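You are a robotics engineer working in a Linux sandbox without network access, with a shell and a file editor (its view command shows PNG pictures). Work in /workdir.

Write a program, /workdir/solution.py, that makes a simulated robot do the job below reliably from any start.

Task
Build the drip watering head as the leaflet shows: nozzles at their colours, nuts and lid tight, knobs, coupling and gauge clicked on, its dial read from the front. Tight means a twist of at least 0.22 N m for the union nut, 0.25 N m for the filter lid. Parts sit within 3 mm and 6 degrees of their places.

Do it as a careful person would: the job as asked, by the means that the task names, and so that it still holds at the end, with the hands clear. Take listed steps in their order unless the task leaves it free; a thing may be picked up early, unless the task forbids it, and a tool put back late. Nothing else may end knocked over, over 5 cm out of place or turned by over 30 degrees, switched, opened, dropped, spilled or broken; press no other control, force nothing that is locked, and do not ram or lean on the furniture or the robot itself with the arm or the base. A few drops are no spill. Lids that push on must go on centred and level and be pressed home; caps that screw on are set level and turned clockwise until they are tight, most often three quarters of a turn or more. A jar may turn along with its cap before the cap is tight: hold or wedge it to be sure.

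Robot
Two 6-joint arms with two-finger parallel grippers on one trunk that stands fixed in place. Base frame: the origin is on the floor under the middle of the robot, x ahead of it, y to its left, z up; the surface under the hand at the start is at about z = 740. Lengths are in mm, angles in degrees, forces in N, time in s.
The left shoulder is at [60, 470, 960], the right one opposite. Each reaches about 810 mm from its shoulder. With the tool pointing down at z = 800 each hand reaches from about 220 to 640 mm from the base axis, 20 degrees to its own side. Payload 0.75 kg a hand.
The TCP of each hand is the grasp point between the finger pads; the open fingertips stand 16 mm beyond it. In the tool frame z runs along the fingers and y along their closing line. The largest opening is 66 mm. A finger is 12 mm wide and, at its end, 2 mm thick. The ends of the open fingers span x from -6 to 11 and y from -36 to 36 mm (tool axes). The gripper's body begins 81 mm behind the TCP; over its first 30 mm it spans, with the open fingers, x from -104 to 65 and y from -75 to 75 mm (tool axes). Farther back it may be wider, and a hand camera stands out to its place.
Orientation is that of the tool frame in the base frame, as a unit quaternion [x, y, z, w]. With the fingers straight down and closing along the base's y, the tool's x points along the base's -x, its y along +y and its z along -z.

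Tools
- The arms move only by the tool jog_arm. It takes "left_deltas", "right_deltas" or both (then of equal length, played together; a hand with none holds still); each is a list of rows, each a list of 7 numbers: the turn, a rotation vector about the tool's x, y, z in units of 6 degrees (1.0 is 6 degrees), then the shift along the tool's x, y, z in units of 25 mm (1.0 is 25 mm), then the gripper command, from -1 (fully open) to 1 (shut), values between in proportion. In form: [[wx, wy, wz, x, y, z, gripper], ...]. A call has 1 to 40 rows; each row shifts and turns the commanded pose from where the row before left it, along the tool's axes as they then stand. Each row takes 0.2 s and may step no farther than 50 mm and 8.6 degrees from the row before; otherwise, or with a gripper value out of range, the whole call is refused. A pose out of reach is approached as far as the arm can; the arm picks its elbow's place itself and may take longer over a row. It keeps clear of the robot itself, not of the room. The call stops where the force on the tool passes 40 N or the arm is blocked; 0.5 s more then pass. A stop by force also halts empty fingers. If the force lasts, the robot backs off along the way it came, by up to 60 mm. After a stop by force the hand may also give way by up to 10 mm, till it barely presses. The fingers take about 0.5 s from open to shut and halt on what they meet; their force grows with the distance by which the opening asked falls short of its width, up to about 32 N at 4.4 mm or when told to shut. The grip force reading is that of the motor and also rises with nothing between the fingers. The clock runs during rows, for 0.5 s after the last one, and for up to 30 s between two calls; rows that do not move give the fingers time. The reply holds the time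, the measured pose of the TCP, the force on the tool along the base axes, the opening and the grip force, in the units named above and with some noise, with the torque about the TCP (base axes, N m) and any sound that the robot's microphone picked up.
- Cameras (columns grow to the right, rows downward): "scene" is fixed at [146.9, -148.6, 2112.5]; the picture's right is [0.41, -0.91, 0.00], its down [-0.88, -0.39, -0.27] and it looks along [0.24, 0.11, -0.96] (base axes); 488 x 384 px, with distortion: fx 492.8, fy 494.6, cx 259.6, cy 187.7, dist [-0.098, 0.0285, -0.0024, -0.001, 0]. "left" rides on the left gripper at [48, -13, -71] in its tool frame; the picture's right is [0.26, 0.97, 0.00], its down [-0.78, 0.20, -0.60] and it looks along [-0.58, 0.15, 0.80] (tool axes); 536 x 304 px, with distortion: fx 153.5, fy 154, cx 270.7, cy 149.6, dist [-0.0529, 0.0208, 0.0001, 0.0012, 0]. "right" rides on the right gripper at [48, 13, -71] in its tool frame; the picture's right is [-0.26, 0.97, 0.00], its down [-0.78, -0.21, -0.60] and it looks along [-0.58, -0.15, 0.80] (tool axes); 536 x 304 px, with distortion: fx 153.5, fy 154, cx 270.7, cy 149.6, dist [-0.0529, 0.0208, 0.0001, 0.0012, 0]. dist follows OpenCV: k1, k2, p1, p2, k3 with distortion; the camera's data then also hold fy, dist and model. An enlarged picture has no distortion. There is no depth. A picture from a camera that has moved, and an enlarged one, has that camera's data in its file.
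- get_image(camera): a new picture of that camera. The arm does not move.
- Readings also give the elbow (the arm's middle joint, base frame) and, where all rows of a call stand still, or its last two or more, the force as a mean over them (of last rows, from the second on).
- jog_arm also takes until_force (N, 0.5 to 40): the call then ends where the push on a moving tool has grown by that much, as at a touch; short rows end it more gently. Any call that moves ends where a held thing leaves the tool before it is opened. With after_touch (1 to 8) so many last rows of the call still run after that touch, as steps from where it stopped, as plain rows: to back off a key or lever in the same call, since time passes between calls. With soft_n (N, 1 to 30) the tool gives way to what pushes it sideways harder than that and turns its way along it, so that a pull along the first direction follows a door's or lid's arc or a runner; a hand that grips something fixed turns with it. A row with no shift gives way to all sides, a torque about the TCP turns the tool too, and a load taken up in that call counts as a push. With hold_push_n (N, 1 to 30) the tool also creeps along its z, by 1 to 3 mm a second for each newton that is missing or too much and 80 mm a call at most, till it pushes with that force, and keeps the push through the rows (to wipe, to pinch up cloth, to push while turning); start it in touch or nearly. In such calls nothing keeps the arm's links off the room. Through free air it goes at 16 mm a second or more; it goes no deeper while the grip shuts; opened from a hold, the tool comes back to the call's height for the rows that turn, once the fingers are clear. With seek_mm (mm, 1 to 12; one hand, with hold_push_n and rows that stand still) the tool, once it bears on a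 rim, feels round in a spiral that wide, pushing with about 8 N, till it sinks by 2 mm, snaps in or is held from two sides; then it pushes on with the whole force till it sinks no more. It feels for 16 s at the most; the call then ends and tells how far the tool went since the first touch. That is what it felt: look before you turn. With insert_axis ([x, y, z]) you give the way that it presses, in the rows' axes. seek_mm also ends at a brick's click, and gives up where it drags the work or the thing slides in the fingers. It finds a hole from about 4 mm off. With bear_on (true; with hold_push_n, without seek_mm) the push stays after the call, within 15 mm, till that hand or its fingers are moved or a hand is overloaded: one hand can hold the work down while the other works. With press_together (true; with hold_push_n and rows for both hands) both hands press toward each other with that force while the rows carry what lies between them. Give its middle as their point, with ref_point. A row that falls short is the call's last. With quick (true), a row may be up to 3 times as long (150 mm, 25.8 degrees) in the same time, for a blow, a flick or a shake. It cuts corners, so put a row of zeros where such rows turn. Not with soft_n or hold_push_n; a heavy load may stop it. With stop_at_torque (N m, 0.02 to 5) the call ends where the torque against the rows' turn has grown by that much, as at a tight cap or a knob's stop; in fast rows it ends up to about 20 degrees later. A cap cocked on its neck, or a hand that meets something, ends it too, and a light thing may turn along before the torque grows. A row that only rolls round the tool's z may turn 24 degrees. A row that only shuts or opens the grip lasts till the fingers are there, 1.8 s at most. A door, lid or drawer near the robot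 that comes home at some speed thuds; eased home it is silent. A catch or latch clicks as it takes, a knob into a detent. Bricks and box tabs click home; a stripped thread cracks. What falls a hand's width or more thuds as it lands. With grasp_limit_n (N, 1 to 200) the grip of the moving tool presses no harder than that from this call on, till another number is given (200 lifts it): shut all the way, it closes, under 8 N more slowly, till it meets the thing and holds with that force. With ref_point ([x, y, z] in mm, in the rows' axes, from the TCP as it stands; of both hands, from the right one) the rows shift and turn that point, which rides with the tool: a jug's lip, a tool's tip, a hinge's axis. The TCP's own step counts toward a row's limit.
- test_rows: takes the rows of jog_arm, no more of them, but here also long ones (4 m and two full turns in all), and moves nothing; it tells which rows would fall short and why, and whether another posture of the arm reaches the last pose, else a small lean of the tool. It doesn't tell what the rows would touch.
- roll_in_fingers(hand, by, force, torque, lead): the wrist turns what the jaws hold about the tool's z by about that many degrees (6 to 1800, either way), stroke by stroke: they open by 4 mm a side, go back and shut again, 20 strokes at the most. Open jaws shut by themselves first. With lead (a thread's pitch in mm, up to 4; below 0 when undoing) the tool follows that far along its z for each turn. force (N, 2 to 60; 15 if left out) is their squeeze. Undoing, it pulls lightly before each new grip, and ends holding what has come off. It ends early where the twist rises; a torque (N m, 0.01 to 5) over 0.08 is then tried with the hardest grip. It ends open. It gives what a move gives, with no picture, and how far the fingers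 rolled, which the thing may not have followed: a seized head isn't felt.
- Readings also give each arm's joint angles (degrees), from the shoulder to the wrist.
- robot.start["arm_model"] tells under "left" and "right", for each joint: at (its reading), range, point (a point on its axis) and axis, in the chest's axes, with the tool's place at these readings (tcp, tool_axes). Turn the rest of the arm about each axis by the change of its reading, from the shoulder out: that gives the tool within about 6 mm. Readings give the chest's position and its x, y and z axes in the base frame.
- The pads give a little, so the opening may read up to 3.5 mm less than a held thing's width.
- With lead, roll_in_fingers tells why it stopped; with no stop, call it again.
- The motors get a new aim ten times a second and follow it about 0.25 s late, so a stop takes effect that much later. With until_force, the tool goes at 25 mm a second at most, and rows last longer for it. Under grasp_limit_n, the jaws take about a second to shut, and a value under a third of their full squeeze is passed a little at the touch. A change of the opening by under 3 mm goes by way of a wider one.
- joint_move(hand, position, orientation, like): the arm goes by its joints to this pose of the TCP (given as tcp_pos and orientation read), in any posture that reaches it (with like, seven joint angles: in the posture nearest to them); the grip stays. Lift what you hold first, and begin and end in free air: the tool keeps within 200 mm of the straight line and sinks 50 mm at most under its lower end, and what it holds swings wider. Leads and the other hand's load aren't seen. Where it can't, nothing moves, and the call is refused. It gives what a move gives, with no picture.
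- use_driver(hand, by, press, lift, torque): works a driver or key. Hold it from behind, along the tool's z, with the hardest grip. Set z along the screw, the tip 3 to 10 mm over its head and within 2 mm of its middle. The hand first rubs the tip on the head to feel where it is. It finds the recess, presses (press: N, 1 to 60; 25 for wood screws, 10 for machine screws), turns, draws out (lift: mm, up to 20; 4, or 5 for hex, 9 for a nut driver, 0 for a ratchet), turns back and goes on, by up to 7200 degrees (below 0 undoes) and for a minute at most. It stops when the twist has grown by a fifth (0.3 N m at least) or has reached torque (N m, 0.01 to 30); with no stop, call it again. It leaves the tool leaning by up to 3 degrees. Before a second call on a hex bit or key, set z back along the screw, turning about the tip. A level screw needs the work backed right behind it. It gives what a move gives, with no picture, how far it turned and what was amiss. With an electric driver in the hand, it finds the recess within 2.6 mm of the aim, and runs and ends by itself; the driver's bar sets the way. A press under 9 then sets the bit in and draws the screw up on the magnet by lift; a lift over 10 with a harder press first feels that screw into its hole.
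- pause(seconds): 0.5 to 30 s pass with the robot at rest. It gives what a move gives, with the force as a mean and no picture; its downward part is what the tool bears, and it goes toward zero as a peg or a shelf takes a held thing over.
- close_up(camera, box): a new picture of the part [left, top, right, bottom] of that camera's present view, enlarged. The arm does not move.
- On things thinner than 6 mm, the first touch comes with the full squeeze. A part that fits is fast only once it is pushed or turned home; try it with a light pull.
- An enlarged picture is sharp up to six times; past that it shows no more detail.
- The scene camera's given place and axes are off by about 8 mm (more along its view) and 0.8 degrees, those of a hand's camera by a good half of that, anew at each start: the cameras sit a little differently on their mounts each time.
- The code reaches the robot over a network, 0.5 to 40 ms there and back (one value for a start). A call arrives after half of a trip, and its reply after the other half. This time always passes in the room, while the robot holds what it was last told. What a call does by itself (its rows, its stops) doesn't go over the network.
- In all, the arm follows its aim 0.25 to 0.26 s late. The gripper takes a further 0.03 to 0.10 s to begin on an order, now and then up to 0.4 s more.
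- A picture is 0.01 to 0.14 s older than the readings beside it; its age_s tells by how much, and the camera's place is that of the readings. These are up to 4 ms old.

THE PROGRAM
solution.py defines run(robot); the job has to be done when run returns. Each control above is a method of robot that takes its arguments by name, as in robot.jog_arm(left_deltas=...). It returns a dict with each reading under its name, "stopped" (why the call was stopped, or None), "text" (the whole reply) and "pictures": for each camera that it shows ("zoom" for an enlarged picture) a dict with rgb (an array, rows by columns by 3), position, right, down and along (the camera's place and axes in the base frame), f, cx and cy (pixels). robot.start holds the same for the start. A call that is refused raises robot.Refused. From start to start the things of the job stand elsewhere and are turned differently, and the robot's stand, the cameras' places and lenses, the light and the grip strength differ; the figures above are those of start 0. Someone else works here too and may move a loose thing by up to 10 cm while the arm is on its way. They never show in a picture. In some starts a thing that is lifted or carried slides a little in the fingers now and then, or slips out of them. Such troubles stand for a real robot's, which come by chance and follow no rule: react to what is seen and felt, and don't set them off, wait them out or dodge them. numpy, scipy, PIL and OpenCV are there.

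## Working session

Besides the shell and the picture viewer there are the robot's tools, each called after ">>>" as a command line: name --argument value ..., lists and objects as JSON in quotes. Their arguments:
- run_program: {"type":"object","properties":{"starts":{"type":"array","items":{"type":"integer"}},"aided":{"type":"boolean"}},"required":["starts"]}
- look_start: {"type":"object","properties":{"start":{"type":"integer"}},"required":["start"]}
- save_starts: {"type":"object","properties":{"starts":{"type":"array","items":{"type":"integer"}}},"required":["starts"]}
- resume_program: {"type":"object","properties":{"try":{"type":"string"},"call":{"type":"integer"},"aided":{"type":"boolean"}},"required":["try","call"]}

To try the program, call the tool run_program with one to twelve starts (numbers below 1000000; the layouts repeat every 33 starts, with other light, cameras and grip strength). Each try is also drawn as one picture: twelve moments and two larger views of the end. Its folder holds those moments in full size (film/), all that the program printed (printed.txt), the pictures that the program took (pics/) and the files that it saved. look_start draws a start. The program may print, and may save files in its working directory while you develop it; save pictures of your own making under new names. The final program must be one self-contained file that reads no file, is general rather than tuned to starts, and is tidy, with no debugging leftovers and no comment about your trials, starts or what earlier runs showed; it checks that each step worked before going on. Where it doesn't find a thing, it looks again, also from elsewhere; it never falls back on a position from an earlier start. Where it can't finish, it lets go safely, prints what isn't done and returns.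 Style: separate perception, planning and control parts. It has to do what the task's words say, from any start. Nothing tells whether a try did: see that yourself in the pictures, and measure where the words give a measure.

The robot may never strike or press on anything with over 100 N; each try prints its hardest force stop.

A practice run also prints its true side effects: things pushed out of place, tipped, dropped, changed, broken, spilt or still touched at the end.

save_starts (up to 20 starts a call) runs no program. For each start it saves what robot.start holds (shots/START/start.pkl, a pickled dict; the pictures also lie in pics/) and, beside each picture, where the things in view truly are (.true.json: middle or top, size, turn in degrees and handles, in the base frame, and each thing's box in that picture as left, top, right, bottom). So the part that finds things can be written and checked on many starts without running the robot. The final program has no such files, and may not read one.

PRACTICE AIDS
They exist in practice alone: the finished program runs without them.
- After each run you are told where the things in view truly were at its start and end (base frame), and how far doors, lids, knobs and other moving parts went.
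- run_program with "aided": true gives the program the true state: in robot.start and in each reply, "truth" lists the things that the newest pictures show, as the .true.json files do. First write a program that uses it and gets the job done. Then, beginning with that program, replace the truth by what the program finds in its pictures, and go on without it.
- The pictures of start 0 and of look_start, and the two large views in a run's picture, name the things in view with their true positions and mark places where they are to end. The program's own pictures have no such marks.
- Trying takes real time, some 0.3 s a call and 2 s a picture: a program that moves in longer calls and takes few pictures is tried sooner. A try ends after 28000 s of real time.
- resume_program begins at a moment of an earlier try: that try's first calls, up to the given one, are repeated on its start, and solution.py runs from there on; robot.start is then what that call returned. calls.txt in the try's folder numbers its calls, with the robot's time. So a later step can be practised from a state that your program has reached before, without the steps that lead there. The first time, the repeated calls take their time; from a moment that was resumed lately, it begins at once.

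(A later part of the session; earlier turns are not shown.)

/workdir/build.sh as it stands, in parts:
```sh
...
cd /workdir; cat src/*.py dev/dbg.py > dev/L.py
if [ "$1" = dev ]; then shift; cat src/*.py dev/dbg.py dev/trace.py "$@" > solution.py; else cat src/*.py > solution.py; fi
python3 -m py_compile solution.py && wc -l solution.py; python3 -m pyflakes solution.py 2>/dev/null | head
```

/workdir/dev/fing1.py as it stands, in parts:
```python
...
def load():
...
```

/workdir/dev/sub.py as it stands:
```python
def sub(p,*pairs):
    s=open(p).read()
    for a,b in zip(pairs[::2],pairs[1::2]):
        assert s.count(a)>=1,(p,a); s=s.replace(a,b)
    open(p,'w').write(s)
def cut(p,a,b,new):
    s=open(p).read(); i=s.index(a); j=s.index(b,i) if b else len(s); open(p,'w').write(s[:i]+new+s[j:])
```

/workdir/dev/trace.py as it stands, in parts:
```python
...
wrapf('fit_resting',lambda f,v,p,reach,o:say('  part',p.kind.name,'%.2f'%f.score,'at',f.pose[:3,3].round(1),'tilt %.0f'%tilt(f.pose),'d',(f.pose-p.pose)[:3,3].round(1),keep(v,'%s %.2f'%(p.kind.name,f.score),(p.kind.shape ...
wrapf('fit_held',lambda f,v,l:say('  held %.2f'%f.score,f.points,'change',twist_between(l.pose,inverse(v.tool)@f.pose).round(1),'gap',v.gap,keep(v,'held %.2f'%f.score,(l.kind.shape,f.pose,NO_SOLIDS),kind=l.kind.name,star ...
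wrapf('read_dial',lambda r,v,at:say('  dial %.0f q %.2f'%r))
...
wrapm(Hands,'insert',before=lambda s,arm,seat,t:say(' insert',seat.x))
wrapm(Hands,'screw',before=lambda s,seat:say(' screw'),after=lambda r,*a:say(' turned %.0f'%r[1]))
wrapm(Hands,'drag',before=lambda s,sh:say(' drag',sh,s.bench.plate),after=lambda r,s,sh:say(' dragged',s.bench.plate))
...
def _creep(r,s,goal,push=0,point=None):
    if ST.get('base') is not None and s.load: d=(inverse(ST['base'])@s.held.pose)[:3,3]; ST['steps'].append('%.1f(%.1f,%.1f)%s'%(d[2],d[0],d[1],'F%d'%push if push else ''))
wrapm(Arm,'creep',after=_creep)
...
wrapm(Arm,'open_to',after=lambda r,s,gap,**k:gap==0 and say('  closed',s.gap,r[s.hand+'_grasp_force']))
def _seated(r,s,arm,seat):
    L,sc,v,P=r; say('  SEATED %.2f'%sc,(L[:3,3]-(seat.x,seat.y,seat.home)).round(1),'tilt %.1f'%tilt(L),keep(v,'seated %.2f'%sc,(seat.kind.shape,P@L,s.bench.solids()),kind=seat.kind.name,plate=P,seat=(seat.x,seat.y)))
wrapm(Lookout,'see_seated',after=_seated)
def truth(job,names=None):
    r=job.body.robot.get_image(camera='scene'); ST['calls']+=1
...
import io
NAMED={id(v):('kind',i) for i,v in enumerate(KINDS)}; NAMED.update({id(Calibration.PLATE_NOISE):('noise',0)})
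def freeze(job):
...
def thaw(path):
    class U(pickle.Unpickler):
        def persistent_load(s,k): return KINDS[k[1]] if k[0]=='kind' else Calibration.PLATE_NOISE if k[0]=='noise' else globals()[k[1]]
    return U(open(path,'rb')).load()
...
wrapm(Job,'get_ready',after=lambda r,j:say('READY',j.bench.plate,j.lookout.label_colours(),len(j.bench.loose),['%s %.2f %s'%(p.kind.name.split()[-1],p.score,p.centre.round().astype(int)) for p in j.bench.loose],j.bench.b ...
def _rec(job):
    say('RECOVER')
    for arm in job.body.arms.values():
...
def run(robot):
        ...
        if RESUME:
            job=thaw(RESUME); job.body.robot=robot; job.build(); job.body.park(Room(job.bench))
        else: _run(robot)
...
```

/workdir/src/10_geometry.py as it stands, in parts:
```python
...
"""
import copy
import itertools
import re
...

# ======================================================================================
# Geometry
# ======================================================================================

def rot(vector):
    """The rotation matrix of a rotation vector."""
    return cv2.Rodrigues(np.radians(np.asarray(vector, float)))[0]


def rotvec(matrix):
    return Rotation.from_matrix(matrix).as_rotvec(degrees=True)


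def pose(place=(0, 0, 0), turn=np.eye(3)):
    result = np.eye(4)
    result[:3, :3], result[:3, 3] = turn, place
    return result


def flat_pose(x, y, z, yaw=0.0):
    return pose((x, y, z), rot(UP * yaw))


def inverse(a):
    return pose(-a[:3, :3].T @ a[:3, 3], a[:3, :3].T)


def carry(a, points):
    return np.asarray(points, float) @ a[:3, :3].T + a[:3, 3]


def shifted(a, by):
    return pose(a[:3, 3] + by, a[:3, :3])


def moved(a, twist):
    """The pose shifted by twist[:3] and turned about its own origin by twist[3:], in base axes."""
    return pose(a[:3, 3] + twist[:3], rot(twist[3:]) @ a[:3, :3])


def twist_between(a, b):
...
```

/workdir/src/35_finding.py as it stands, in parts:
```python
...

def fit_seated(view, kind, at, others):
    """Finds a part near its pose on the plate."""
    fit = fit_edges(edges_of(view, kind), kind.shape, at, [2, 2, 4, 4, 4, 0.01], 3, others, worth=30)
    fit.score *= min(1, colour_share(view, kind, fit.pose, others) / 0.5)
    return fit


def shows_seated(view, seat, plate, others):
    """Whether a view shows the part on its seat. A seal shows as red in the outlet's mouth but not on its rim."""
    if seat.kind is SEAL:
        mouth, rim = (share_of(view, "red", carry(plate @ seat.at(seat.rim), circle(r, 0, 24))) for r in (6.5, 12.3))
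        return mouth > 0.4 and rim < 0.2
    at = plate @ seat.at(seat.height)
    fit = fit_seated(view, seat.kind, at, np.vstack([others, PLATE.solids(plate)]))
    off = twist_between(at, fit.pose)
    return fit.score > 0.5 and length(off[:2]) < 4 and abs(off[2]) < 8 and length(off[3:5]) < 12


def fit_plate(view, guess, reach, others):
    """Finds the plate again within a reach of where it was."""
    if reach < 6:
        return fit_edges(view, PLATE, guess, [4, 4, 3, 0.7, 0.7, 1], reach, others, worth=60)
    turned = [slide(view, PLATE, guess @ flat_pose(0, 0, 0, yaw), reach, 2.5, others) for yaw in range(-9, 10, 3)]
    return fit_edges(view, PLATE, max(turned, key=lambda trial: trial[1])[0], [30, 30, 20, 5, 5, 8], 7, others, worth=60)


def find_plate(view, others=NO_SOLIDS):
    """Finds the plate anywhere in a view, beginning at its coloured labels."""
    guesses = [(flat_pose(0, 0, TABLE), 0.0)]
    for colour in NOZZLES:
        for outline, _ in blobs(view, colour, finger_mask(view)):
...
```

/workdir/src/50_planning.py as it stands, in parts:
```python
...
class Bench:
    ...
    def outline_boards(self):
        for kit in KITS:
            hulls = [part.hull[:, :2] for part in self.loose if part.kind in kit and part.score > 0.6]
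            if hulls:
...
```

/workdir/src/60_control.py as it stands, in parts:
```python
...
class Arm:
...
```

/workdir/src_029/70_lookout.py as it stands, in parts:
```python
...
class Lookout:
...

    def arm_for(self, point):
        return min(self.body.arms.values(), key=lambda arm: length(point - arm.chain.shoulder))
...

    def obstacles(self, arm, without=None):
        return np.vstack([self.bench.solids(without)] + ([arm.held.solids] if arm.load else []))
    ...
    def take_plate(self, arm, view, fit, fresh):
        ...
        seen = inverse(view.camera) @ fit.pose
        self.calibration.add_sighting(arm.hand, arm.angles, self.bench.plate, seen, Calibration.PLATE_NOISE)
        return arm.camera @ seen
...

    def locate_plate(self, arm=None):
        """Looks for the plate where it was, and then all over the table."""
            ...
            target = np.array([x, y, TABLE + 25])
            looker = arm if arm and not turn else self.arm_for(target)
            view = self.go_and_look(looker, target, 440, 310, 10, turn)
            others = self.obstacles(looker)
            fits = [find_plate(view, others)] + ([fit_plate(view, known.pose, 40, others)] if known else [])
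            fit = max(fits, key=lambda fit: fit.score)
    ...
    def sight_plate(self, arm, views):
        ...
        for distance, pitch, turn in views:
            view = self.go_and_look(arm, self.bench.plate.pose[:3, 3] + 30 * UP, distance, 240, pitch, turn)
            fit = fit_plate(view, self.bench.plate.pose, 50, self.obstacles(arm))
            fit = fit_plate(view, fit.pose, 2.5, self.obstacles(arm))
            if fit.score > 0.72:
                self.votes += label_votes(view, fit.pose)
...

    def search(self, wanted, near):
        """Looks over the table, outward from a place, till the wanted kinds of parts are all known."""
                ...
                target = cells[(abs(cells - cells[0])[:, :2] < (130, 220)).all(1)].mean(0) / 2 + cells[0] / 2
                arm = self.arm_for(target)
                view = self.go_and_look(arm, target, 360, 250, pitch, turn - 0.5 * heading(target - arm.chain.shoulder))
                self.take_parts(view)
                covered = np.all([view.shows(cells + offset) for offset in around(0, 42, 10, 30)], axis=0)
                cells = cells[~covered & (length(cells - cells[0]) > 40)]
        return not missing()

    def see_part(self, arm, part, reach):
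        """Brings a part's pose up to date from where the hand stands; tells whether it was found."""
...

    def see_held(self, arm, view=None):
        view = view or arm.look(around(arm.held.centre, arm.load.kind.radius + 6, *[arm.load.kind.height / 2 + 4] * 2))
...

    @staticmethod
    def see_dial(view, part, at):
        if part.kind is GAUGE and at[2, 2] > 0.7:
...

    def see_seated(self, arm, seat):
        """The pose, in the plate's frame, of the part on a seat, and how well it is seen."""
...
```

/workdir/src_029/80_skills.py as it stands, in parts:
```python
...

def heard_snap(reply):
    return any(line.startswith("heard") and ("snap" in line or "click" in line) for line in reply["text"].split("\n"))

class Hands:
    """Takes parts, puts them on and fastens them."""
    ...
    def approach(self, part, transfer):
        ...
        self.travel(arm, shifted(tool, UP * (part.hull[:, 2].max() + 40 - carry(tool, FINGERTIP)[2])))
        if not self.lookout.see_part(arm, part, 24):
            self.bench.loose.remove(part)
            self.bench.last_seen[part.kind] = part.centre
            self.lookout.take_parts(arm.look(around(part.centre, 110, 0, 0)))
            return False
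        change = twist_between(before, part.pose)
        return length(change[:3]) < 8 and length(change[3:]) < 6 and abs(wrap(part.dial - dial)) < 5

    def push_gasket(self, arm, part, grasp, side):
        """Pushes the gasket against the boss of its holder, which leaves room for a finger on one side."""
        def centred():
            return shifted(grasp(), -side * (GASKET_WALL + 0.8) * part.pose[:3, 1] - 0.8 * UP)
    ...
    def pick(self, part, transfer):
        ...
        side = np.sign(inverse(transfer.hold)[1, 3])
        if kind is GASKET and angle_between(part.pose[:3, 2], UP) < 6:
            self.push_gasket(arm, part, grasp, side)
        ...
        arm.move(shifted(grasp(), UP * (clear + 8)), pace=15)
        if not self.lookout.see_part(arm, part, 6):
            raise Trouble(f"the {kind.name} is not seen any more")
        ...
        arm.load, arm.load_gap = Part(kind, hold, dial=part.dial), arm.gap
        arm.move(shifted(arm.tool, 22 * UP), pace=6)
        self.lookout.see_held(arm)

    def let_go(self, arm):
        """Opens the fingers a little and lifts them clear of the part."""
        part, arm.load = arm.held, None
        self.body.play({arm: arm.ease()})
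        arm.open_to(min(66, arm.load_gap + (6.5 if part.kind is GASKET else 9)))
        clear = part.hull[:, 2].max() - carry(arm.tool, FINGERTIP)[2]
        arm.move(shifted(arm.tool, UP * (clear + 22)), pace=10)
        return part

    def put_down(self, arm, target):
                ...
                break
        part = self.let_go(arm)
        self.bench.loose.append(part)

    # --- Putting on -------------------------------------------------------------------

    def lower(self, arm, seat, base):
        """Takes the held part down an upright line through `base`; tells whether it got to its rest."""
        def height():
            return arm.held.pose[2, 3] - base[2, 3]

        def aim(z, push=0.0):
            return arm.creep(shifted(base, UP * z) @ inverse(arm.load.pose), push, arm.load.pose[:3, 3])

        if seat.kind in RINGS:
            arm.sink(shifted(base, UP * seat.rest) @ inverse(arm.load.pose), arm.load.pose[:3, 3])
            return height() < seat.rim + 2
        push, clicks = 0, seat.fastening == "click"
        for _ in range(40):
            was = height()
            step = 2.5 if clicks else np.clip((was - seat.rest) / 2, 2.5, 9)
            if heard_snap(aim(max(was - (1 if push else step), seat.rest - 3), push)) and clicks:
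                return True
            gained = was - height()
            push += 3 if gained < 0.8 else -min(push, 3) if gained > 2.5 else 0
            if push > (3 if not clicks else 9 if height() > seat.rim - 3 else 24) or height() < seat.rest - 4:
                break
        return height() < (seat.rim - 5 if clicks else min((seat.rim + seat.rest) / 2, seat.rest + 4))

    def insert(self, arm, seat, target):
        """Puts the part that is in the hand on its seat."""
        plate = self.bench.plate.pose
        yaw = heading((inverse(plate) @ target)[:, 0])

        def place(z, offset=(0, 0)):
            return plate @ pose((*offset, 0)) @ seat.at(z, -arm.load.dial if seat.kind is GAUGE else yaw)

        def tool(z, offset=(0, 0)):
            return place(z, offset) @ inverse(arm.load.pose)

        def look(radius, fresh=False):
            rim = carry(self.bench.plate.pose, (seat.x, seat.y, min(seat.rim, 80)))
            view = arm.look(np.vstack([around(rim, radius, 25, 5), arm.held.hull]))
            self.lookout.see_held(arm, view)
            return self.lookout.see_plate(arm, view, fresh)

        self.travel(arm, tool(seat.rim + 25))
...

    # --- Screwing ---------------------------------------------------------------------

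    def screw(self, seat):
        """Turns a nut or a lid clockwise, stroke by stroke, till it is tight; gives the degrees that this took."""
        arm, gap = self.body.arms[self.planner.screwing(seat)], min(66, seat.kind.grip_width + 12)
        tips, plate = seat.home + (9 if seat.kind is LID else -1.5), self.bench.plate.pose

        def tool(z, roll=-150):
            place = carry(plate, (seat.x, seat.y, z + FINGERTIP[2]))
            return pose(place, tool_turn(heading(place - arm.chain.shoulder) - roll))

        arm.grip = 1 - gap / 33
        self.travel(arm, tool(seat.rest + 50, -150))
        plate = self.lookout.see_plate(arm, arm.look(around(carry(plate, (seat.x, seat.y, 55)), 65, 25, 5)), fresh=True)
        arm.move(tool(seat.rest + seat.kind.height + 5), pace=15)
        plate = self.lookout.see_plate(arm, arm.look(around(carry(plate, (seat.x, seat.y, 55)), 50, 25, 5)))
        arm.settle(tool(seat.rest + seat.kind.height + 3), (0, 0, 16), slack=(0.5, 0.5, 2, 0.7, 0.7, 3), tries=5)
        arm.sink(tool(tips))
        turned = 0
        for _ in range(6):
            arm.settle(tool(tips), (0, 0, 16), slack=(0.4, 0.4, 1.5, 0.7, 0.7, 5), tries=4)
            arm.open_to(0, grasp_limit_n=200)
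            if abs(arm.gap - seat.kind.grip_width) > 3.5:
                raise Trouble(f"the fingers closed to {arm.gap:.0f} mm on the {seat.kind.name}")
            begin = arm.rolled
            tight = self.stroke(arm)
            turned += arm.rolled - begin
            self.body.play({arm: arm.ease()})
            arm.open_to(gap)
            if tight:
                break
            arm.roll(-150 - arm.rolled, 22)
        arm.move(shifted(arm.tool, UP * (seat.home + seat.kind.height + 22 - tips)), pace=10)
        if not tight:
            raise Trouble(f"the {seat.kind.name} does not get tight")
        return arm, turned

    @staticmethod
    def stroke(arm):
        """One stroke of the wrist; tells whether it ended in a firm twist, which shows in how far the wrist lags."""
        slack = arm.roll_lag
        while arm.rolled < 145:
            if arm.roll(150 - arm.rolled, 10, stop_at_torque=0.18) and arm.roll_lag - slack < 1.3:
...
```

```bash
cd /workdir && cat > /tmp/e2.py <<'EOF'
exec(open('dev/sub.py').read())
K='src/70_lookout.py'
cut(K,'''    def arm_for(''','''    def obstacles(''','''    def arm_for(self, point, favourite=None):
        """The arm that is nearer to a point, unless the favourite is about as near."""
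        return min(self.body.arms.values(), key=lambda arm: length(point - arm.chain.shoulder) - 110 * (arm is favourite))

    def go_and_look(self, arm, target, distance, width, pitch=0, turn=0):
        """A view of the given half width of a target, from a distance; None if the arm cannot give one."""
        goal = viewpoint(arm.chain, self.calibration.mount(arm.hand), target, distance, pitch, turn)
        if goal is None:
            return None
        self.body.travel({arm: goal}, Room(self.bench))
        return arm.look(target + np.outer((-width, width), arm.camera[:3, 0]), border=0)

''')
sub(K,'''self.bench.plate, seen, Calibration.PLATE_NOISE)''','''self.bench.plate, seen)''',
'''    def locate_plate(self, arm=None):''','''    def locate_plate(self):''',
'''            looker = arm if arm and not turn else self.arm_for(target)
            view = self.go_and_look(looker, target, 440, 310, 10, turn)
            others = self.obstacles(looker)
''','''            arm = self.arm_for(target)
            view, others = self.go_and_look(arm, target, 440, 310, 10, turn), self.obstacles(arm)
            if view is None:
                continue
''',
'''distance, 240, pitch, turn)
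''','''distance, 240, pitch, turn)
            if view is None:
                continue
''')
cut(K,'''    def search(''','''    def see_part(''','''    def search(self, near, views, kind=None):
        """Looks over the table, outward from a place, till all the parts needed, or those of one kind, are known."""
        def wanting():
            return kind in self.bench.missing() if kind else self.bench.missing()

        for part in self.bench.loose:
            part.score = min(part.score, 0.7)
        arm = None
        for pitch, turn in ((5, 0), (20, 35)):
            cells = lattice((220, 730, 18), (-570, 570, 39), (BOARD + 10, BOARD + 10, 1))
            cells = cells[np.argsort(length((cells - near)[:, :2]) + 400 * (cells[:, 1] * near[1] < -60 * abs(near[1])))]
            for _ in range(views):
                if not (len(cells) and wanting()):
                    break
                target = cells[(abs(cells - cells[0])[:, :2] < (130, 220)).all(1)].mean(0) / 2 + cells[0] / 2
                arm, covered = self.arm_for(target, arm), length(cells - cells[0]) < 40
                view = self.go_and_look(arm, target, 360, 250, pitch, turn - 0.5 * heading(target - arm.chain.shoulder))
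                if view is not None:
                    self.take_parts(view)
                    covered |= np.all([view.shows(cells + offset) for offset in around(0, 42, 10, 30)], axis=0)
                cells = cells[~covered]

''')
cut(K,'''    def see_held(''','''    @staticmethod
    def see_dial''','''    def see_held(self, arm, sure=True):
        """Brings the hold up to date; `sure` if the part has been seen in it before."""
        view = arm.look(around(arm.held.centre, arm.load.kind.radius + 6, *[arm.load.kind.height / 2 + 4] * 2))
        fit = fit_held(view, arm.load, sure)
        if fit.score < 0.4:
            raise Trouble(f"the {arm.load.kind.name} is not seen between the fingers")
        arm.load.pose = inverse(view.tool) @ fit.pose
        self.see_dial(view, arm.load, fit.pose)

''')
cut(K,'''    def see_seated(''',None,'''    # --- The parts on the plate -------------------------------------------------------

    def seat_views(self, seat, arm):
        """Views of a seat, each with the plate's pose in it: from where the arm stands, if one is given, and from elsewhere."""
        for pitch, turn in [(None, None)] * bool(arm) + [(0, 0), (10, 35), (10, -35)]:
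            middle = self.bench.place(seat, seat.height + seat.kind.height / 2)
            if pitch is not None:
                arm = self.arm_for(middle, arm)
                goal = viewpoint(arm.chain, self.calibration.mount(arm.hand), middle, 150, pitch, turn)
                if goal is None:
                    continue
                self.body.travel({arm: goal}, Room(self.bench))
            view = arm.look(around(middle, 50, 25, seat.kind.height / 2 + 5))
            plate = self.see_plate(arm, view)
            view.camera = arm.camera
            yield view, plate

    def see_seated(self, seat, arm=None):
        """Tells whether a part is on its seat. If not, the seat counts as empty and the part as loose or as missing."""
        fits = []
        for view, plate in self.seat_views(seat, arm):
            if shows_seated(view, seat, plate, self.bench.solids(seat)):
                return True
            fits.append(fit_astray(view, seat, plate, self.bench.solids(seat)))
        best = max(fits, key=lambda fit: fit.score, default=Fit(None))
        if best.score > WELL_SEEN and not seat.turned:
            self.bench.loose.append(Part(seat.kind, best.pose, best.score))
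        self.bench.last_seen[seat.kind] = self.bench.place(seat, BOARD)
        seat.empty()
        return False
''')
F='src/35_finding.py'
cut(F,'''def fit_seated(''','''def fit_plate(''','''def fit_seated(view, kind, at, others):
    """Finds a part near a pose on the plate."""
    fit = fit_edges(edges_of(view, kind), kind.shape, at, [2, 2, 4, 4, 4, 0.01], 3, others, worth=30)
    fit.score *= min(1, colour_share(view, kind, fit.pose, others) / 0.5)
    return fit


def shows_seated(view, seat, plate, others):
    """Whether a view shows the part on its seat. A seal shows as red in the outlet's mouth but not on its rim."""
    if seat.kind is SEAL:
        mouth, rim = (share_of(view, "red", carry(plate @ seat.at(seat.rim), circle(r, 0, 24))) for r in (6.5, 12.3))
        return mouth > 0.4 and rim < 0.2
    at = plate @ seat.at(seat.height)
    fit = fit_seated(view, seat.kind, at, np.vstack([others, PLATE.solids(plate)]))
    off = twist_between(at, fit.pose)
    dial, match = read_dial(view, fit.pose) if seat.kind is GAUGE else (0, 0)
    askew = match > 0.35 and abs(dial) > 5.5
    return fit.score > 0.5 and length(off[:2]) < 4 and abs(off[2]) < 8 and length(off[3:5]) < 12 and not askew


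def fit_astray(view, seat, plate, others):
    """Finds a part that stands on its fitting but not as it should."""
    others, fits = np.vstack([others, PLATE.solids(plate)]), []
    for z in (seat.height, seat.rim):
        start, _ = slide(edges_of(view, seat.kind), seat.kind.shape, plate @ seat.at(z), 10, 0.7, others)
        fits.append(fit_seated(view, seat.kind, start, others))
    return max(fits, key=lambda fit: fit.score)


''')
sub('src/50_planning.py','part.kind in kit and part.score > 0.6]','part.kind in kit and part.score > WELL_SEEN]')

S='src/80_skills.py'
cut(S,'''def heard_snap''','''class Hands''','')
cut(S,'''        if not self.lookout.see_part(arm, part, 24):''','''    def push_gasket''','''        if not self.lookout.see_part(arm, part, 24):
            self.bench.loose.remove(part)
            self.bench.last_seen[part.kind] = part.centre
            self.lookout.take_parts(arm.look(around(part.centre, 110, 0, 0)))
            self.lookout.search(part.centre, 2)
            return False
        change, tool = twist_between(before, part.pose), part.pose @ transfer.twist @ inverse(transfer.hold)
        same = length(change[:3]) < 8 and length(change[3:]) < 6 and abs(wrap(part.dial - dial)) < 5
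        return same and reach_cost(arm.chain, tool) < np.inf and arm.chain.span(tool) < arm.chain.REACH - 9

''')
sub(S,'''        if kind is GASKET and angle_between(part.pose[:3, 2], UP) < 6:''','''        if kind is GASKET and angle_between(part.pose[:3, 2], UP) < 6 and part.pose[2, 3] > BOARD + 0.5:''',
'''self.lookout.see_part(arm, part, 6):''','''self.lookout.see_part(arm, part, 10 if kind is GASKET else 6):''',
'''        arm.move(shifted(arm.tool, 22 * UP), pace=6)
        self.lookout.see_held(arm)
''','''        arm.move(shifted(arm.tool, 22 * UP), pace=6)
        self.lookout.see_held(arm, sure=False)
''',
'''    def let_go(self, arm):''','''    def let_go(self, arm, push=0.0):''',
'''        self.body.play({arm: arm.ease()})
        arm.open_to(min(66, arm.load_gap + (6.5 if part.kind is GASKET else 9)))
        clear = part.hull[:, 2].max() - carry(arm.tool, FINGERTIP)[2]
        arm.move(shifted(arm.tool, UP * (clear + 22)), pace=10)
''','''        self.body.play({arm: arm.ease(push)})
        arm.open_to(min(66, arm.load_gap + (6.5 if part.kind is GASKET else 9)))
        clear = part.hull[:, 2].max() - carry(arm.tool, FINGERTIP)[2]
        arm.move(shifted(arm.tool, UP * (clear + 22)), pace=10)
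''',
'''        part = self.let_go(arm)
        self.bench.loose.append(part)
''','''        self.bench.loose.append(arm.held)
        self.let_go(arm)
''',
'''pace=10)
        return part
''','''pace=10)
''')
cut(S,'''    def lower(''','''    # --- Screwing''','''    def lower(self, arm, seat, base):
        """Takes the held part down an upright line through `base`; tells whether it got to its rest."""
        def height():
            return arm.held.pose[2, 3] - base[2, 3]

        def tool(z):
            return shifted(base, UP * z) @ inverse(arm.load.pose)

        if seat.kind in RINGS:
            arm.sink(tool(seat.rest), arm.load.pose[:3, 3])
            return height() < seat.rim + 2
        push, clicks, self.body.latched = 0, seat.fastening == "click", False
        with contextlib.suppress(Stopped):
            for _ in range(40):
                was = height()
                step = 1 if push else 2.5 if clicks else np.clip((was - seat.rest) / 2, 2.5, 9)
                arm.creep(tool(max(was - step, seat.rest - 3)), push, arm.load.pose[:3, 3])
                gained = was - height()
                push += 3 if gained < 0.8 else -min(push, 3) if gained > 2.5 else 0
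                hardest = 3 if not clicks else 9 if height() > seat.rim - 3 else 24
                if self.body.latched or push > hardest or arm.force > 33 or height() < seat.rest - 4:
                    break
        return self.body.latched or height() < (seat.rim - 5 if clicks else min((seat.rim + seat.rest) / 2, seat.rest + 4))

    def insert(self, arm, seat, target):
        """Puts the part that is in the hand on its seat."""
        plate = self.bench.plate.pose
        yaw = heading((inverse(plate) @ target)[:, 0])

        def place(z, offset=(0, 0)):
            return plate @ pose((*offset, 0)) @ seat.at(z, -arm.load.dial if seat.kind is GAUGE else yaw)

        def tool(z, offset=(0, 0)):
            return place(z, offset) @ inverse(arm.load.pose)

        def look(radius, fresh=False):
            self.lookout.see_held(arm)
            return self.lookout.see_plate(arm, arm.look(around(self.bench.place(seat, min(seat.rim, 80)), radius, 25, 5)), fresh)

        self.travel(arm, tool(seat.rim + 25))
        plate = look(65, fresh=True)
        for offset in self.PECKS:
            arm.move(tool(seat.rim + 5), pace=10)
            plate = look(42)
            arm.settle(tool(seat.rim + 3.5, offset), arm.load.pose[:3, 3], slack=self.FINE, tries=7)
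            if self.lower(arm, seat, place(0, offset)):
                seat.height = seat.rest if seat.fastening == "screw" else seat.home
                self.let_go(arm, push=3 * (seat.fastening == "click"))
                seat.fast = seat.fastening == "click" and self.body.latched
                return
            self.body.play({arm: arm.ease()})
        raise Trouble(f"the {seat.kind.name} does not go on")

    def press(self, seat):
        """Presses a part from above till it clicks; gives the arm that did it."""
        hand, tool = self.planner.pressing(seat)
        arm = self.body.arms[hand]
        arm.grip = 1 - 40 / 33
        self.travel(arm, shifted(self.bench.plate.pose @ tool, 45 * UP))
        tool = self.lookout.see_plate(arm, arm.look(around(self.bench.place(seat, 55), 65, 25, 5)), fresh=True) @ tool
        arm.grip = 1 - (PRESSED[seat.kind][0] + 0.5) / 33
        arm.move(shifted(tool, 27 * UP), pace=10)
        arm.settle(shifted(tool, 25 * UP), slack=(0.5, 0.5, 2, 2, 2, 3), tries=5)
        arm.sink(shifted(tool, 4 * UP))
        self.body.latched = False
        with contextlib.suppress(Stopped):
            for push in range(0, 34, 3):
                arm.creep(shifted(tool, -UP), push)
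                if self.body.latched or arm.force > 35:
                    break
        self.body.play({arm: arm.ease()})
        arm.move(shifted(arm.tool, 40 * UP), pace=10)
        arm.open_to(40)
        seat.fast = self.body.latched
        return arm

''')
cut(S,'''    def screw(''','''    @staticmethod
    def stroke''','''    def screw(self, seat):
        """Turns a nut or a lid clockwise, stroke by stroke, till it is tight; gives the arm that did it."""
        arm, gap = self.body.arms[self.planner.screwing(self.bench.place(seat))], min(66, seat.kind.grip_width + 12)
        tips, plate = seat.home + (9 if seat.kind is LID else -1.5), self.bench.plate.pose

        def tool(z):
            place = carry(plate, (seat.x, seat.y, z + FINGERTIP[2]))
            return pose(place, tool_turn(heading(place - arm.chain.shoulder) + 150))

        def turn(stroke):
            arm.open_to(0, grasp_limit_n=200)
            if abs(arm.gap - seat.kind.grip_width) > 3.5:
                raise Trouble(f"the fingers closed to {arm.gap:.0f} mm on the {seat.kind.name}")
            begin = arm.rolled
            try:
                outcome = stroke()
            finally:
                seat.turned += arm.rolled - begin
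            self.body.play({arm: arm.ease()})
            arm.open_to(gap)
            return outcome

        arm.grip = 1 - gap / 33
        self.travel(arm, tool(seat.rest + 50))
        plate = self.lookout.see_plate(arm, arm.look(around(self.bench.place(seat, 55), 65, 25, 5)), fresh=True)
        arm.move(tool(seat.rest + seat.kind.height + 5), pace=15)
        plate = self.lookout.see_plate(arm, arm.look(around(self.bench.place(seat, 55), 50, 25, 5)))
        arm.settle(tool(seat.rest + seat.kind.height + 3), (0, 0, 16), slack=(0.5, 0.5, 2, 0.7, 0.7, 3), tries=5)
        arm.sink(tool(tips))
        for _ in range(6):
            arm.settle(tool(tips), (0, 0, 16), slack=(0.4, 0.4, 1.5, 0.7, 0.7, 5), tries=4)
            tight = turn(lambda: self.stroke(arm))
            if tight:
                break
            arm.roll(-150 - arm.rolled, 22)
        seat.fast = tight and seat.turned > self.FEWEST_DEGREES
        if seat.fast:
            seat.height = seat.home
        elif tight:
            for _ in range(int(seat.turned / 300) + 2):
                arm.roll(150 - arm.rolled, 22)
                turn(lambda: arm.roll(-300, 10))
            seat.turned = 0.0
        arm.move(shifted(arm.tool, UP * (seat.height + seat.kind.height + 22 - tips)), pace=10)
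        return arm

''')
sub(S,'''    PECKS =''','''    FEWEST_DEGREES = 700        # a thread that jams sooner is cocked, and is turned back
    PECKS =''')
sub('src/10_geometry.py','import copy\n','import contextlib\nimport copy\n')
open('src/90_job.py','w').write('''

# ======================================================================================
# The job
# ======================================================================================

class Job:
    def __init__(self, robot):
        self.body, self.bench = Body(robot), Bench(seats=leaflet_steps(list(NOZZLES)))
        self.planner = Planner(self.bench, self.body.calibration.arms)
        self.lookout = Lookout(self.body, self.bench)
        self.hands = Hands(self.body, self.bench, self.lookout, self.planner)

    def get_ready(self):
        self.body.park(Room(self.bench))
        self.lookout.calibrate()
        self.bench.seats = leaflet_steps(self.lookout.label_colours())
        self.lookout.search(self.bench.plate.pose[:3, 3] - (0, 200, 0), 30)
        self.bench.outline_boards()

    def find(self, kind):
        """A loose part of a kind: of those that are well seen, the nearest one to the robot."""
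        if not any(part.kind is kind and part.score > WELL_SEEN for part in self.bench.loose):
            self.lookout.search(self.bench.last_seen.get(kind, self.bench.plate.pose[:3, 3]), 30, kind)
        parts = [part for part in self.bench.loose if part.kind is kind]
        if not parts:
            raise Trouble(f"no {kind.name} is to be found")
        return min(parts, key=lambda part: length(part.centre[:2]) + 1000 * (part.score < WELL_SEEN))

    def bring(self, seat):
        """Takes a part to its seat, by way of the table where one grip does not do; gives the arm that put it on."""
        for _ in range(8):
            part = self.find(seat.kind)
            transfer, last = self.planner.next_move(part, seat)
            if self.hands.approach(part, transfer):
                arm = self.body.arms[transfer.hand]
                self.hands.pick(part, transfer)
                if last:
                    self.hands.insert(arm, seat, transfer.target)
                    return arm
                self.hands.put_down(arm, transfer.target)
        raise Trouble(f"the {seat.kind.name} cannot be brought to its place")

    def clear_away(self, part, keep_out):
        transfer = self.planner.to_table(part, keep_out=keep_out)
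        if transfer.cost == np.inf:
            raise Trouble(f"the {part.kind.name} cannot be taken out of the plate's way")
        if self.hands.approach(part, transfer):
            self.hands.pick(part, transfer)
            self.hands.put_down(self.body.arms[transfer.hand], transfer.target)

    def place_plate(self):
        """Slides the plate to where the hands reach all that is left to do."""
        for _ in range(10):
            shift = self.planner.plate_goal()
            if shift is None:
                return
            way = self.planner.swept(shift)
            blocking = [part for part in self.bench.loose
                        if cv2.pointPolygonTest(way, tuple(part.centre[:2]), True) > -part.kind.radius - 15]
            if blocking:
                self.clear_away(blocking[0], way)
            else:
                self.hands.drag(self.planner.next_stroke(shift))
                self.body.park(Room(self.bench))
                self.lookout.locate_plate()
                for arm in self.body.arms.values():
                    self.lookout.sight_plate(arm, [(270, 15, 0)])

    def check(self, seat, arm=None):
        if not self.lookout.see_seated(seat, arm):
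            raise Trouble(f"the {seat.kind.name} is not seen in its place")

    def fill(self, seat):
        """Does what is still to be done at a seat."""
        self.empty_hands()
        self.place_plate()
        self.check(seat, self.bring(seat) if seat.height is None else None)
        if seat.fastening != "none" and not seat.fast:
            self.check(seat, self.hands.screw(seat) if seat.fastening == "screw" else self.hands.press(seat))
            if not seat.fast:
                raise Trouble(f"the {seat.kind.name} is not fast")
        seat.done = True

    def empty_hands(self):
        for arm in self.body.arms.values():
            if arm.load:
                self.hands.put_down(arm, self.planner.to_rest(arm.hand, arm.load, arm.held.centre))

    def note_loss(self, arm):
        """A part has left the fingers; if that was over its seat, it may be in place."""
        lost, arm.load = arm.held, None
        self.bench.last_seen[lost.kind] = lost.centre
        seat = self.bench.open_seats[0]
        if seat.kind is lost.kind and length((self.bench.place(seat) - lost.centre)[:2]) < 15:
            seat.height = seat.rest if seat.fastening == "screw" else seat.home

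    def withdraw(self):
        """Takes the hands up and out of the work; a hand keeps the part that it carries."""
        for arm in self.body.arms.values():
            if arm.load and not arm.holding:
                self.note_loss(arm)
        for arm in self.body.arms.values():
            self.body.play({arm: arm.ease()})
            if not arm.load:
                arm.open_to(min(66, arm.gap + 12))
            if arm.tool[2, 3] < TABLE + 140:
                self.body.move({arm: [drawn_in(arm.chain, shifted(arm.tool, z * UP)) for z in (15, 35, 60)]}, pace=10)

    def recover(self):
        self.withdraw()
        self.lookout.locate_plate()

    @staticmethod
    def succeeds(step, *arguments):
        try:
            step(*arguments)
        except Trouble as trouble:
            print("Trouble:", trouble)
            return False
        return True

    def attempt(self, tries, step, *arguments):
        for _ in range(tries):
            if self.succeeds(step, *arguments):
                return True
            self.succeeds(self.recover)
        return False

    def build(self):
        for seat in self.bench.open_seats:
            if not self.attempt(10, self.fill, seat):
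                break

    def finish(self):
        self.empty_hands()
        self.body.park(Room(self.bench))

    def run(self):
        if self.attempt(3, self.get_ready):
            self.build()
        self.attempt(3, self.finish)
        for seat in self.bench.open_seats:
            print("Not done:", seat.kind.name)


def run(robot):
    Job(robot).run()
''')
T='dev/trace.py'
sub(T,"lambda f,v,l:say('  held","lambda f,v,l,sure:say('  held",
"wrapm(Hands,'screw',before=lambda s,seat:say(' screw'),after=lambda r,*a:say(' turned %.0f'%r[1]))","wrapm(Hands,'screw',before=lambda s,seat:say(' screw'),after=lambda r,s,seat:say(' turned %.0f'%seat.turned,seat.fast))\nwrapm(Hands,'press',before=lambda s,seat:say(' PRESS'),after=lambda r,s,seat:say(' pressed',seat.fast))",
"'F%d'%push if push else ''))","'F%d/%d'%(push,s.force) if push else ''))",
"NAMED.update({id(Calibration.PLATE_NOISE):('noise',0)})","",
"Calibration.PLATE_NOISE if k[0]=='noise' else ","",
"job.build(); job.body.park(Room(job.bench))","job.build(); job.attempt(3,job.finish)",
"def _rec(job):\n    say('RECOVER')","def _rec(job):\n    say('RECOVER','call',ST['calls'],' '.join(ST['steps']) if ST.get('base') is not None else ''); ST['base']=None")
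cut(T,"def _seated(","def truth(",'''wrapf('fit_seated',lambda f,v,k,at,o:ST.update(sf=(f,at,o)))
def _seated(r,v,seat,P,o):
    if seat.kind is SEAL: say('  SEATED',r,[round(share_of(v,'red',carry(P@seat.at(seat.rim),circle(q,0,24))),2) for q in (6.5,12.3)],keep(v,'seal %s'%r,kind=seat.kind.name,plate=P,seat=(seat.x,seat.y))); return
    f,at,o=ST['sf']; say('  SEATED',r,'%.2f'%f.score,f.points,twist_between(at,f.pose)[:5].round(1),keep(v,'seated %.2f'%f.score,(seat.kind.shape,f.pose,o),kind=seat.kind.name,plate=P,seat=(seat.x,seat.y),start=at))
wrapf('shows_seated',_seated)
wrapf('fit_astray',lambda f,v,seat,P,o:say('  astray %.2f'%f.score,twist_between(P@seat.at(seat.height),f.pose)[:5].round(1)))
''')
EOF
python3 /tmp/e2.py && ./build.sh dev && cat dev/p1.py && cat dev/dbg.py
```

```text
2399 solution.py
"""offline planning test on the 33 layouts"""
import sys,glob,json; sys.path.insert(0,'dev')
from L import *
def layout(s):
    seen={}
    for f in glob.glob('shots/%d/pics/*.true.json'%s):
        d=json.load(open(f)); d=d if isinstance(d,list) else d.get('things',d)
        for t in d: seen[(t['name'],*t['centre'])]=t
    b=Bench(); K={k.name:k for k in KINDS}; rng=np.random.default_rng(s)
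    for t in seen.values():
        x,y,z=t['centre']
        if 'plate' in t['name']: b.plate=Mark(x,y,740,t['yaw']); continue
        k=K[t['name']]
        if t['tilt']>45: b.loose.append(Part(k,k.resting(x,y,t['foot_top_z'][0],rot(UP*{8:0,16:60}[s])@rot((0,90,0)))))
        else: b.loose.append(Part(k,flat_pose(x,y,t['foot_top_z'][0])))
        if k is LID:
            b.loose.append(Part(COUPLING,flat_pose(x,y-95,748))); b.loose.append(Part(GAUGE,flat_pose(x+88,y-45,748,rng.uniform(0,360))))
    b.outline_boards(); st=pickle.load(open('shots/%d/start.pkl'%s,'rb'))
    return b,Planner(b,Calibration(st).arms)
def desc(t): 
    R=inverse(t.hold); return '%s%d'%(t.hand[0],round(np.degrees(np.arctan2(R[0,2],-R[2,2]))))
if __name__=='__main__':
  for s in map(int,sys.argv[1:]):
    b,p=layout(s); seats=leaflet_steps(list(NOZZLES)); t0=time.time(); out=[]
    for n in range(5):
        sh=p.plate_goal(seats)
        if sh is None: break
        hull=p.swept(sh)
        for part in list(b.loose):
            if cv2.pointPolygonTest(hull,tuple(part.centre[:2]),True)>-part.kind.radius-15:
                t=p.to_table(part,None,hull); out.append('clear %s %s→%s %.1f'%(part.kind.name,part.centre[:2].round(),t.target[:2,3].round(),t.cost)); part.pose=t.target
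        st=p.next_stroke(sh)
        try:
            g=p.pulling_grips(st); out.append('drag %s %s soft %.1f'%(st[:2].round(),[(carry(inverse(b.plate.pose)@x[0],FINGERTIP).round().astype(int).tolist(),round(angle_between(x[0][:3,2],-UP))) for x in g.values()],p.pull_softness([x[0] for x in g.values()],st)))
        except Trouble as e: out.append(str(e))
        b.plate.x+=st[0]; b.plate.y+=st[1]
    print(s,'plate',b.plate.pose[:2,3],b.plate.yaw,'cost %.1f'%p.plate_cost(b.plate.pose,seats),'%.1fs'%(time.time()-t0)); print('   '+'\n   '.join(out)); out=[]; t0=time.time()
    for seat in seats:
        c=[q for q in b.loose if q.kind is seat.kind]
        if not c: continue
        part=min(c,key=lambda q:length(q.centre-p.chains['left'].shoulder)); txt=seat.kind.name.split()[-1]
        for n in range(4):
            try: t,done=p.next_move(part,seat)
            except Trouble as e: txt+=' FAIL'; break
            txt+=' %s:%.0f%s'%(desc(t),t.cost,'' if done else '→%s%s'%(t.target[:2,3].round(),'' if t.target[2,2]>.7 else 'L')); part.pose=t.target
            if done: break
        b.loose.remove(part); b.seated.append(seat); out.append(txt)
    print('   '+' | '.join(out),'%.1fs'%(time.time()-t0))


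# ---------------- development helpers
import pickle, time, os
np.set_printoptions(precision=2, suppress=True, linewidth=200)
def draw(view, shape, at, others=NO_SOLIDS, im=None, col=(0,255,0), sc=1.5):
    if im is None: im=cv2.resize(np.ascontiguousarray(view.rgb[:,:,::-1]),None,fx=sc,fy=sc,interpolation=cv2.INTER_CUBIC)
    for p in view.outline(shape,at,others,3)[1]: cv2.circle(im,tuple(np.round(((p+.5)*sc-.5)*16).astype(int)),9,col,-1,cv2.LINE_AA,4)
    return im
def sheet(ims,cols,name):
    h=max(i.shape[0] for i in ims);w=max(i.shape[1] for i in ims)
    ims=[cv2.copyMakeBorder(i,0,h-i.shape[0],0,w-i.shape[1],0) for i in ims]
    while len(ims)%cols: ims.append(ims[0]*0)
    cv2.imwrite(name,np.vstack([np.hstack(ims[i:i+cols]) for i in range(0,len(ims),cols)]))
def label(im,text):
    cv2.putText(im,text,(3,14),0,.5,(0,0,0),3); cv2.putText(im,text,(3,14),0,.5,(0,255,255),1); return im
def pack(v,**k):
    return dict(png=cv2.imencode('.png',v.rgb)[1],f=v.focal,cx=v.centre[0],cy=v.centre[1],camera=v.camera,tool=v.tool,gap=v.gap,**k)
def unpack(d): return View(dict(d,rgb=cv2.imdecode(d['png'],1)),d['camera'],d['tool'],d['gap'])
```

```bash
cd /workdir && export OMP_NUM_THREADS=1 OPENBLAS_NUM_THREADS=1 && python3 - <<'EOF'
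exec(open('dev/sub.py').read())
sub('dev/p1.py',"seats=leaflet_steps(list(NOZZLES));","seats=b.seats=leaflet_steps(list(NOZZLES));","p.plate_goal(seats)","p.plate_goal()",
"p.plate_cost(b.plate.pose,seats)","p.plate_cost(b.plate.pose,{h:242 for h in HANDS})[0]","b.seated.append(seat);","seat.height=seat.home; seat.done=True; txt+=(' P:'+p.pressing(seat)[0][0] if seat.fastening=='click' else '');")
EOF
(python3 dev/p1.py 0 1 2 3 4 5 6 7 8 > /tmp/a.txt 2>&1 &  python3 dev/p1.py 12 14 16 19 22 23 25 30 > /tmp/b.txt 2>&1; wait); cat /tmp/a.txt /tmp/b.txt | cut -c1-420
```

```text
0 plate [310.  40.] -92.0 cost 3.5 2.4s
   drag [-131.   -4.] [([-78, -58, 26], 15), ([78, -58, 33], 25)] soft 1.2
   drag [-131.   -4.] [([-78, 66, 33], 15), ([78, 2, 41], 15)] soft 1.7
   screen r15:1 | gasket r10:1 | lid r15:1 | coupling r30:6 P:l | gauge r15:2 P:r | knob l10:0 P:l | knob l15:1 P:l | knob l20:2 P:r | seal l0:0 | seal l0:0 | seal l0:0 | nozzle l0:0 | nozzle l0:0 | nozzle l0:0 | nut l0:0 | nut l0:0 | nut l5:0 3.2s
1 plate [350.  90.] 166.0 cost 0.2 1.2s
   drag [-85.  -4.] [([78, -58, 33], 5), ([-78, 66, 41], 25)] soft 2.1
   screen r40:10→[ 375. -200.] r5:0 | gasket r0:0 | lid r20:2 | coupling r10:1 P:l | gauge r35:7→[ 375. -200.] r0:0 P:l | knob l20:2 P:l | knob l20:3 P:l | knob l25:4 P:l | seal l0:0 | seal l0:0 | seal l0:0 | nozzle l0:0 | nozzle l0:0 | nozzle l0:0 | nut l5:0 | nut l10:0 | nut l10:0 6.0s
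2 plate [320.  40.] -97.0 cost 5.1 2.6s
   drag [-110.   -3.] [([-78, -58, 33], 5), ([78, -58, 33], 25)] soft 1.5
   drag [-110.   -3.] [([-78, -58, 33], 5), ([78, 66, 33], 15)] soft 2.0
   screen r15:1 | gasket r10:1 | lid r15:1 | coupling r30:6 P:l | gauge r15:3 P:r | knob l10:0 P:l | knob l15:1 P:l | knob l20:2 P:r | seal l0:0 | seal l0:0 | seal l0:0 | nozzle l0:0 | nozzle l0:0 | nozzle l0:0 | nut l0:0 | nut l0:0 | nut l5:0 3.3s
3 plate [310.  40.] -96.0 cost 4.2 2.9s
   drag [-98.  -2.] [([-78, 66, 33], 25), ([78, -58, 26], 5)] soft 2.3
   drag [-98.  -2.] [([-78, -58, 33], 5), ([78, 66, 33], 15)] soft 2.2
   screen r15:1 | gasket r10:0 | lid r15:1 | coupling r30:5 P:l | gauge r20:5 P:r | knob l10:0 P:l | knob l15:1 P:l | knob l25:3 P:r | seal l0:0 | seal l0:0 | seal l0:0 | nozzle l0:0 | nozzle l0:0 | nozzle l0:0 | nut l0:0 | nut l0:0 | nut l5:0 3.2s
4 plate [310. -40.] -89.0 cost 3.3 2.7s
   drag [-111.    2.] [([-78, -58, 33], 25), ([78, -58, 26], 15)] soft 1.3
   drag [-111.    2.] [([-78, 66, 33], 25), ([78, 66, 33], 25)] soft 1.2
   screen r0:0 | gasket r0:0 | lid r0:0 | coupling r15:1 P:l | gauge r0:0 P:r | knob l15:1 P:l | knob l20:2 P:r | knob l25:3 P:r | seal l0:0 | seal l0:0 | seal l20:2 | nozzle l0:0 | nozzle l0:0 | nozzle l20:2 | nut l0:0 | nut l5:0 | nut l20:2 2.9s
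5 plate [310.  30.] -89.0 cost 2.9 2.5s
   drag [-126.   -4.] [([-78, -58, 26], 5), ([78, -58, 41], 25)] soft 1.2
   drag [-126.   -4.] [([-78, 66, 33], 25), ([78, 66, 33], 25)] soft 1.2
   screen r10:1 | gasket r10:0 | lid r15:1 | coupling r25:5 P:l | gauge r20:2 P:r | knob l10:0 P:l | knob l15:1 P:l | knob l20:2 P:r | seal l0:0 | seal l0:0 | seal l5:0 | nozzle l0:0 | nozzle l0:0 | nozzle l5:0 | nut l0:0 | nut l0:0 | nut l5:0 3.4s
6 plate [310.  10.] -86.0 cost 1.7 4.4s
   clear filter screen [334.  84.]→[335. 280.] 0.0
   drag [-113.  -16.] [([-78, 66, 33], 25), ([78, -58, 33], 15)] soft 1.6
   drag [-113.  -16.] [([-78, 66, 33], 5), ([78, -58, 33], 5)] soft 2.2
   screen l5:0 | gasket r5:0 | lid r10:0 | coupling r25:4 P:l | gauge r5:0 P:r | knob l10:0 P:l | knob l15:1 P:l | knob l20:2 P:r | seal l0:0 | seal l0:0 | seal l10:0 | nozzle l0:0 | nozzle l0:0 | nozzle l10:0 | nut l0:0 | nut l0:0 | nut l10:0 3.5s
7 plate [340.  60.] -166.0 cost 0.5 2.4s
   drag [-85. -20.] [([0, -58, 33], 15), ([78, 66, 33], 25)] soft 1.4
   drag [-85. -20.] [([-78, -58, 33], 5), ([78, 66, 33], 5)] soft 2.2
   screen r30:6 | gasket r0:0 | lid r10:0 | coupling r15:1 P:l | gauge r25:3 P:r | knob l10:0 P:l | knob l15:1 P:l | knob l15:1 P:l | seal l0:0 | seal l0:0 | seal l0:0 | nozzle l0:0 | nozzle l0:0 | nozzle l0:0 | nut l0:0 | nut l0:0 | nut l0:0 3.1s
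8 plate [310. -61.] -86.0 cost 8.1 2.6s
   drag [-119.    0.] [([-78, -58, 33], 25), ([78, -58, 33], 5)] soft 1.4
   drag [-119.    0.] [([-78, 66, 33], 25), ([78, 66, 33], 25)] soft 1.2
   screen r-70:2→[501. -17.]L r-50:14→[ 295. -280.] r0:0 | gasket r0:0 | lid r0:0 | coupling r10:0 P:l | gauge r10:1 P:r | knob l15:1 P:l | knob l20:2 P:r | knob l30:4 P:r | seal l0:0 | seal l5:0 | seal l20:4 | nozzle l0:0 | nozzle l5:0 | nozzle l25:4 | nut l0:0 | nut l5:0 | nut l25:3 5.1s
12 plate [350.  20.] 179.0 cost 0.1 1.7s
   drag [-45.  52.] [([78, -58, 26], 5), ([-78, 66, 33], 5)] soft 1.8
   screen r0:0 | gasket r0:0 | lid r0:0 | coupling r5:0 P:r | gauge r15:1 P:r | knob l10:1 P:l | knob l15:1 P:l | knob l20:3 P:l | seal l0:0 | seal l0:0 | seal l0:0 | nozzle l0:0 | nozzle l0:0 | nozzle l0:0 | nut l0:0 | nut l0:0 | nut l5:0 3.2s
14 plate [360.  10.] -165.0 cost 0.2 1.3s
   drag [-125.  -30.] [([-78, -58, 33], 15), ([78, 66, 33], 5)] soft 1.7
   screen r0:0 | gasket r0:0 | lid r0:0 | coupling r10:0 P:r | gauge r10:2 P:r | knob l10:0 P:l | knob l10:0 P:l | knob l20:2 P:r | seal l0:0 | seal l0:0 | seal l0:0 | nozzle l0:0 | nozzle l0:0 | nozzle l0:0 | nut l0:0 | nut l0:0 | nut l5:0 3.3s
16 plate [340.   0.] 13.0 cost 8.5 2.6s
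   drag [-89. -20.] [([78, 66, 41], 25), ([-78, -58, 33], 15)] soft 1.8
   drag [-89. -20.] [([78, 66, 33], 5), ([-78, -58, 33], 5)] soft 2.3
   screen r50:24→[ 295. -200.] r10:1 | gasket r10:1 | lid r15:1 | coupling r0:0 P:l | gauge r15:7→[ 295. -200.] r25:4 P:l | knob l10:0 P:r | knob l15:1 P:l | knob l20:2 P:l | seal l10:0 | seal l15:1 | seal l20:3 | nozzle l10:0 | nozzle l15:1 | nozzle l20:2 | nut l10:0 | nut l15:1 | nut l20:2 5.3s
19 plate [320. -10.] -1.0 cost 9.1 1.5s
   drag [-86.  61.] [([-78, 66, 41], 5), ([78, -58, 33], 5)] soft 2.2
   screen r10:0 | gasket r10:0 | lid r10:1 | coupling r5:0 P:l | gauge r10:5→[ 335. -200.] r20:3 P:l | knob l15:1 P:l | knob l25:4 P:r | knob l30:5 P:r | seal l5:0 | seal l15:1 | seal l20:3 | nozzle l5:0 | nozzle l15:1 | nozzle l20:3 | nut l5:0 | nut l15:1 | nut l20:3 4.8s
22 plate [340. -40.] -168.0 cost 0.6 2.9s
   drag [-76.   4.] [([0, -58, 33], 25), ([78, 66, 33], 15)] soft 1.3
   drag [-76.   4.] [([-78, -58, 33], 15), ([78, 66, 33], 5)] soft 2.3
   screen r0:0 | gasket r0:0 | lid r0:0 | coupling r0:0 P:r | gauge r10:0 P:r | knob l15:1 P:r | knob l20:2 P:r | knob l30:4 P:r | seal l5:0 | seal l0:0 | seal l0:0 | nozzle l5:0 | nozzle l0:0 | nozzle l0:0 | nut l5:0 | nut l0:0 | nut l15:1 3.0s
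23 plate [310.  30.] -86.0 cost 2.3 4.7s
   clear filter screen [350. 122.]→[295. 240.] 0.0
   drag [-108.   -4.] [([-78, 66, 33], 25), ([78, -58, 33], 15)] soft 1.8
   drag [-108.   -4.] [([-78, 66, 33], 5), ([78, -58, 33], 5)] soft 2.4
   screen l0:0 | gasket r10:1 | lid r15:1 | coupling r25:5 P:l | gauge r20:2 P:r | knob l10:0 P:l | knob l10:1 P:l | knob l15:1 P:r | seal l0:0 | seal l0:0 | seal l5:0 | nozzle l0:0 | nozzle l0:0 | nozzle l5:0 | nut l0:0 | nut l0:0 | nut l5:0 3.4s
25 plate [320.  50.] 98.0 cost 1.1 1.8s
   drag [-43.   5.] [([78, -58, 33], 5), ([-78, 66, 33], 5)] soft 2.9
   screen r15:1 | gasket r0:0 | lid r5:0 | coupling r0:0 P:r | gauge r20:2 P:l | knob l10:0 P:r | knob l15:1 P:l | knob l15:2 P:l | seal l10:0 | seal l0:0 | seal l0:0 | nozzle l10:1 | nozzle l0:0 | nozzle l0:0 | nut l10:0 | nut l0:0 | nut l5:0 3.2s
30 plate [310.  50.] -88.0 cost 5.5 4.2s
   clear filter screen [370.  40.]→[335. 320.] 0.0
   drag [-123.   -1.] [([-78, 2, 41], 15), ([78, -58, 33], 25)] soft 1.5
   drag [-123.   -1.] [([-78, 66, 33], 25), ([78, 66, 33], 25)] soft 1.2
   screen l0:0 | gasket r15:1 | lid r15:1 | coupling r30:7 P:l | gauge r20:3→[ 335. -160.] r0:1 P:r | knob l10:0 P:l | knob l15:1 P:l | knob l20:2 P:r | seal l0:0 | seal l0:0 | seal l0:0 | nozzle l0:0 | nozzle l0:0 | nozzle l0:0 | nut l0:0 | nut l0:0 | nut l0:0 4.7s
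```

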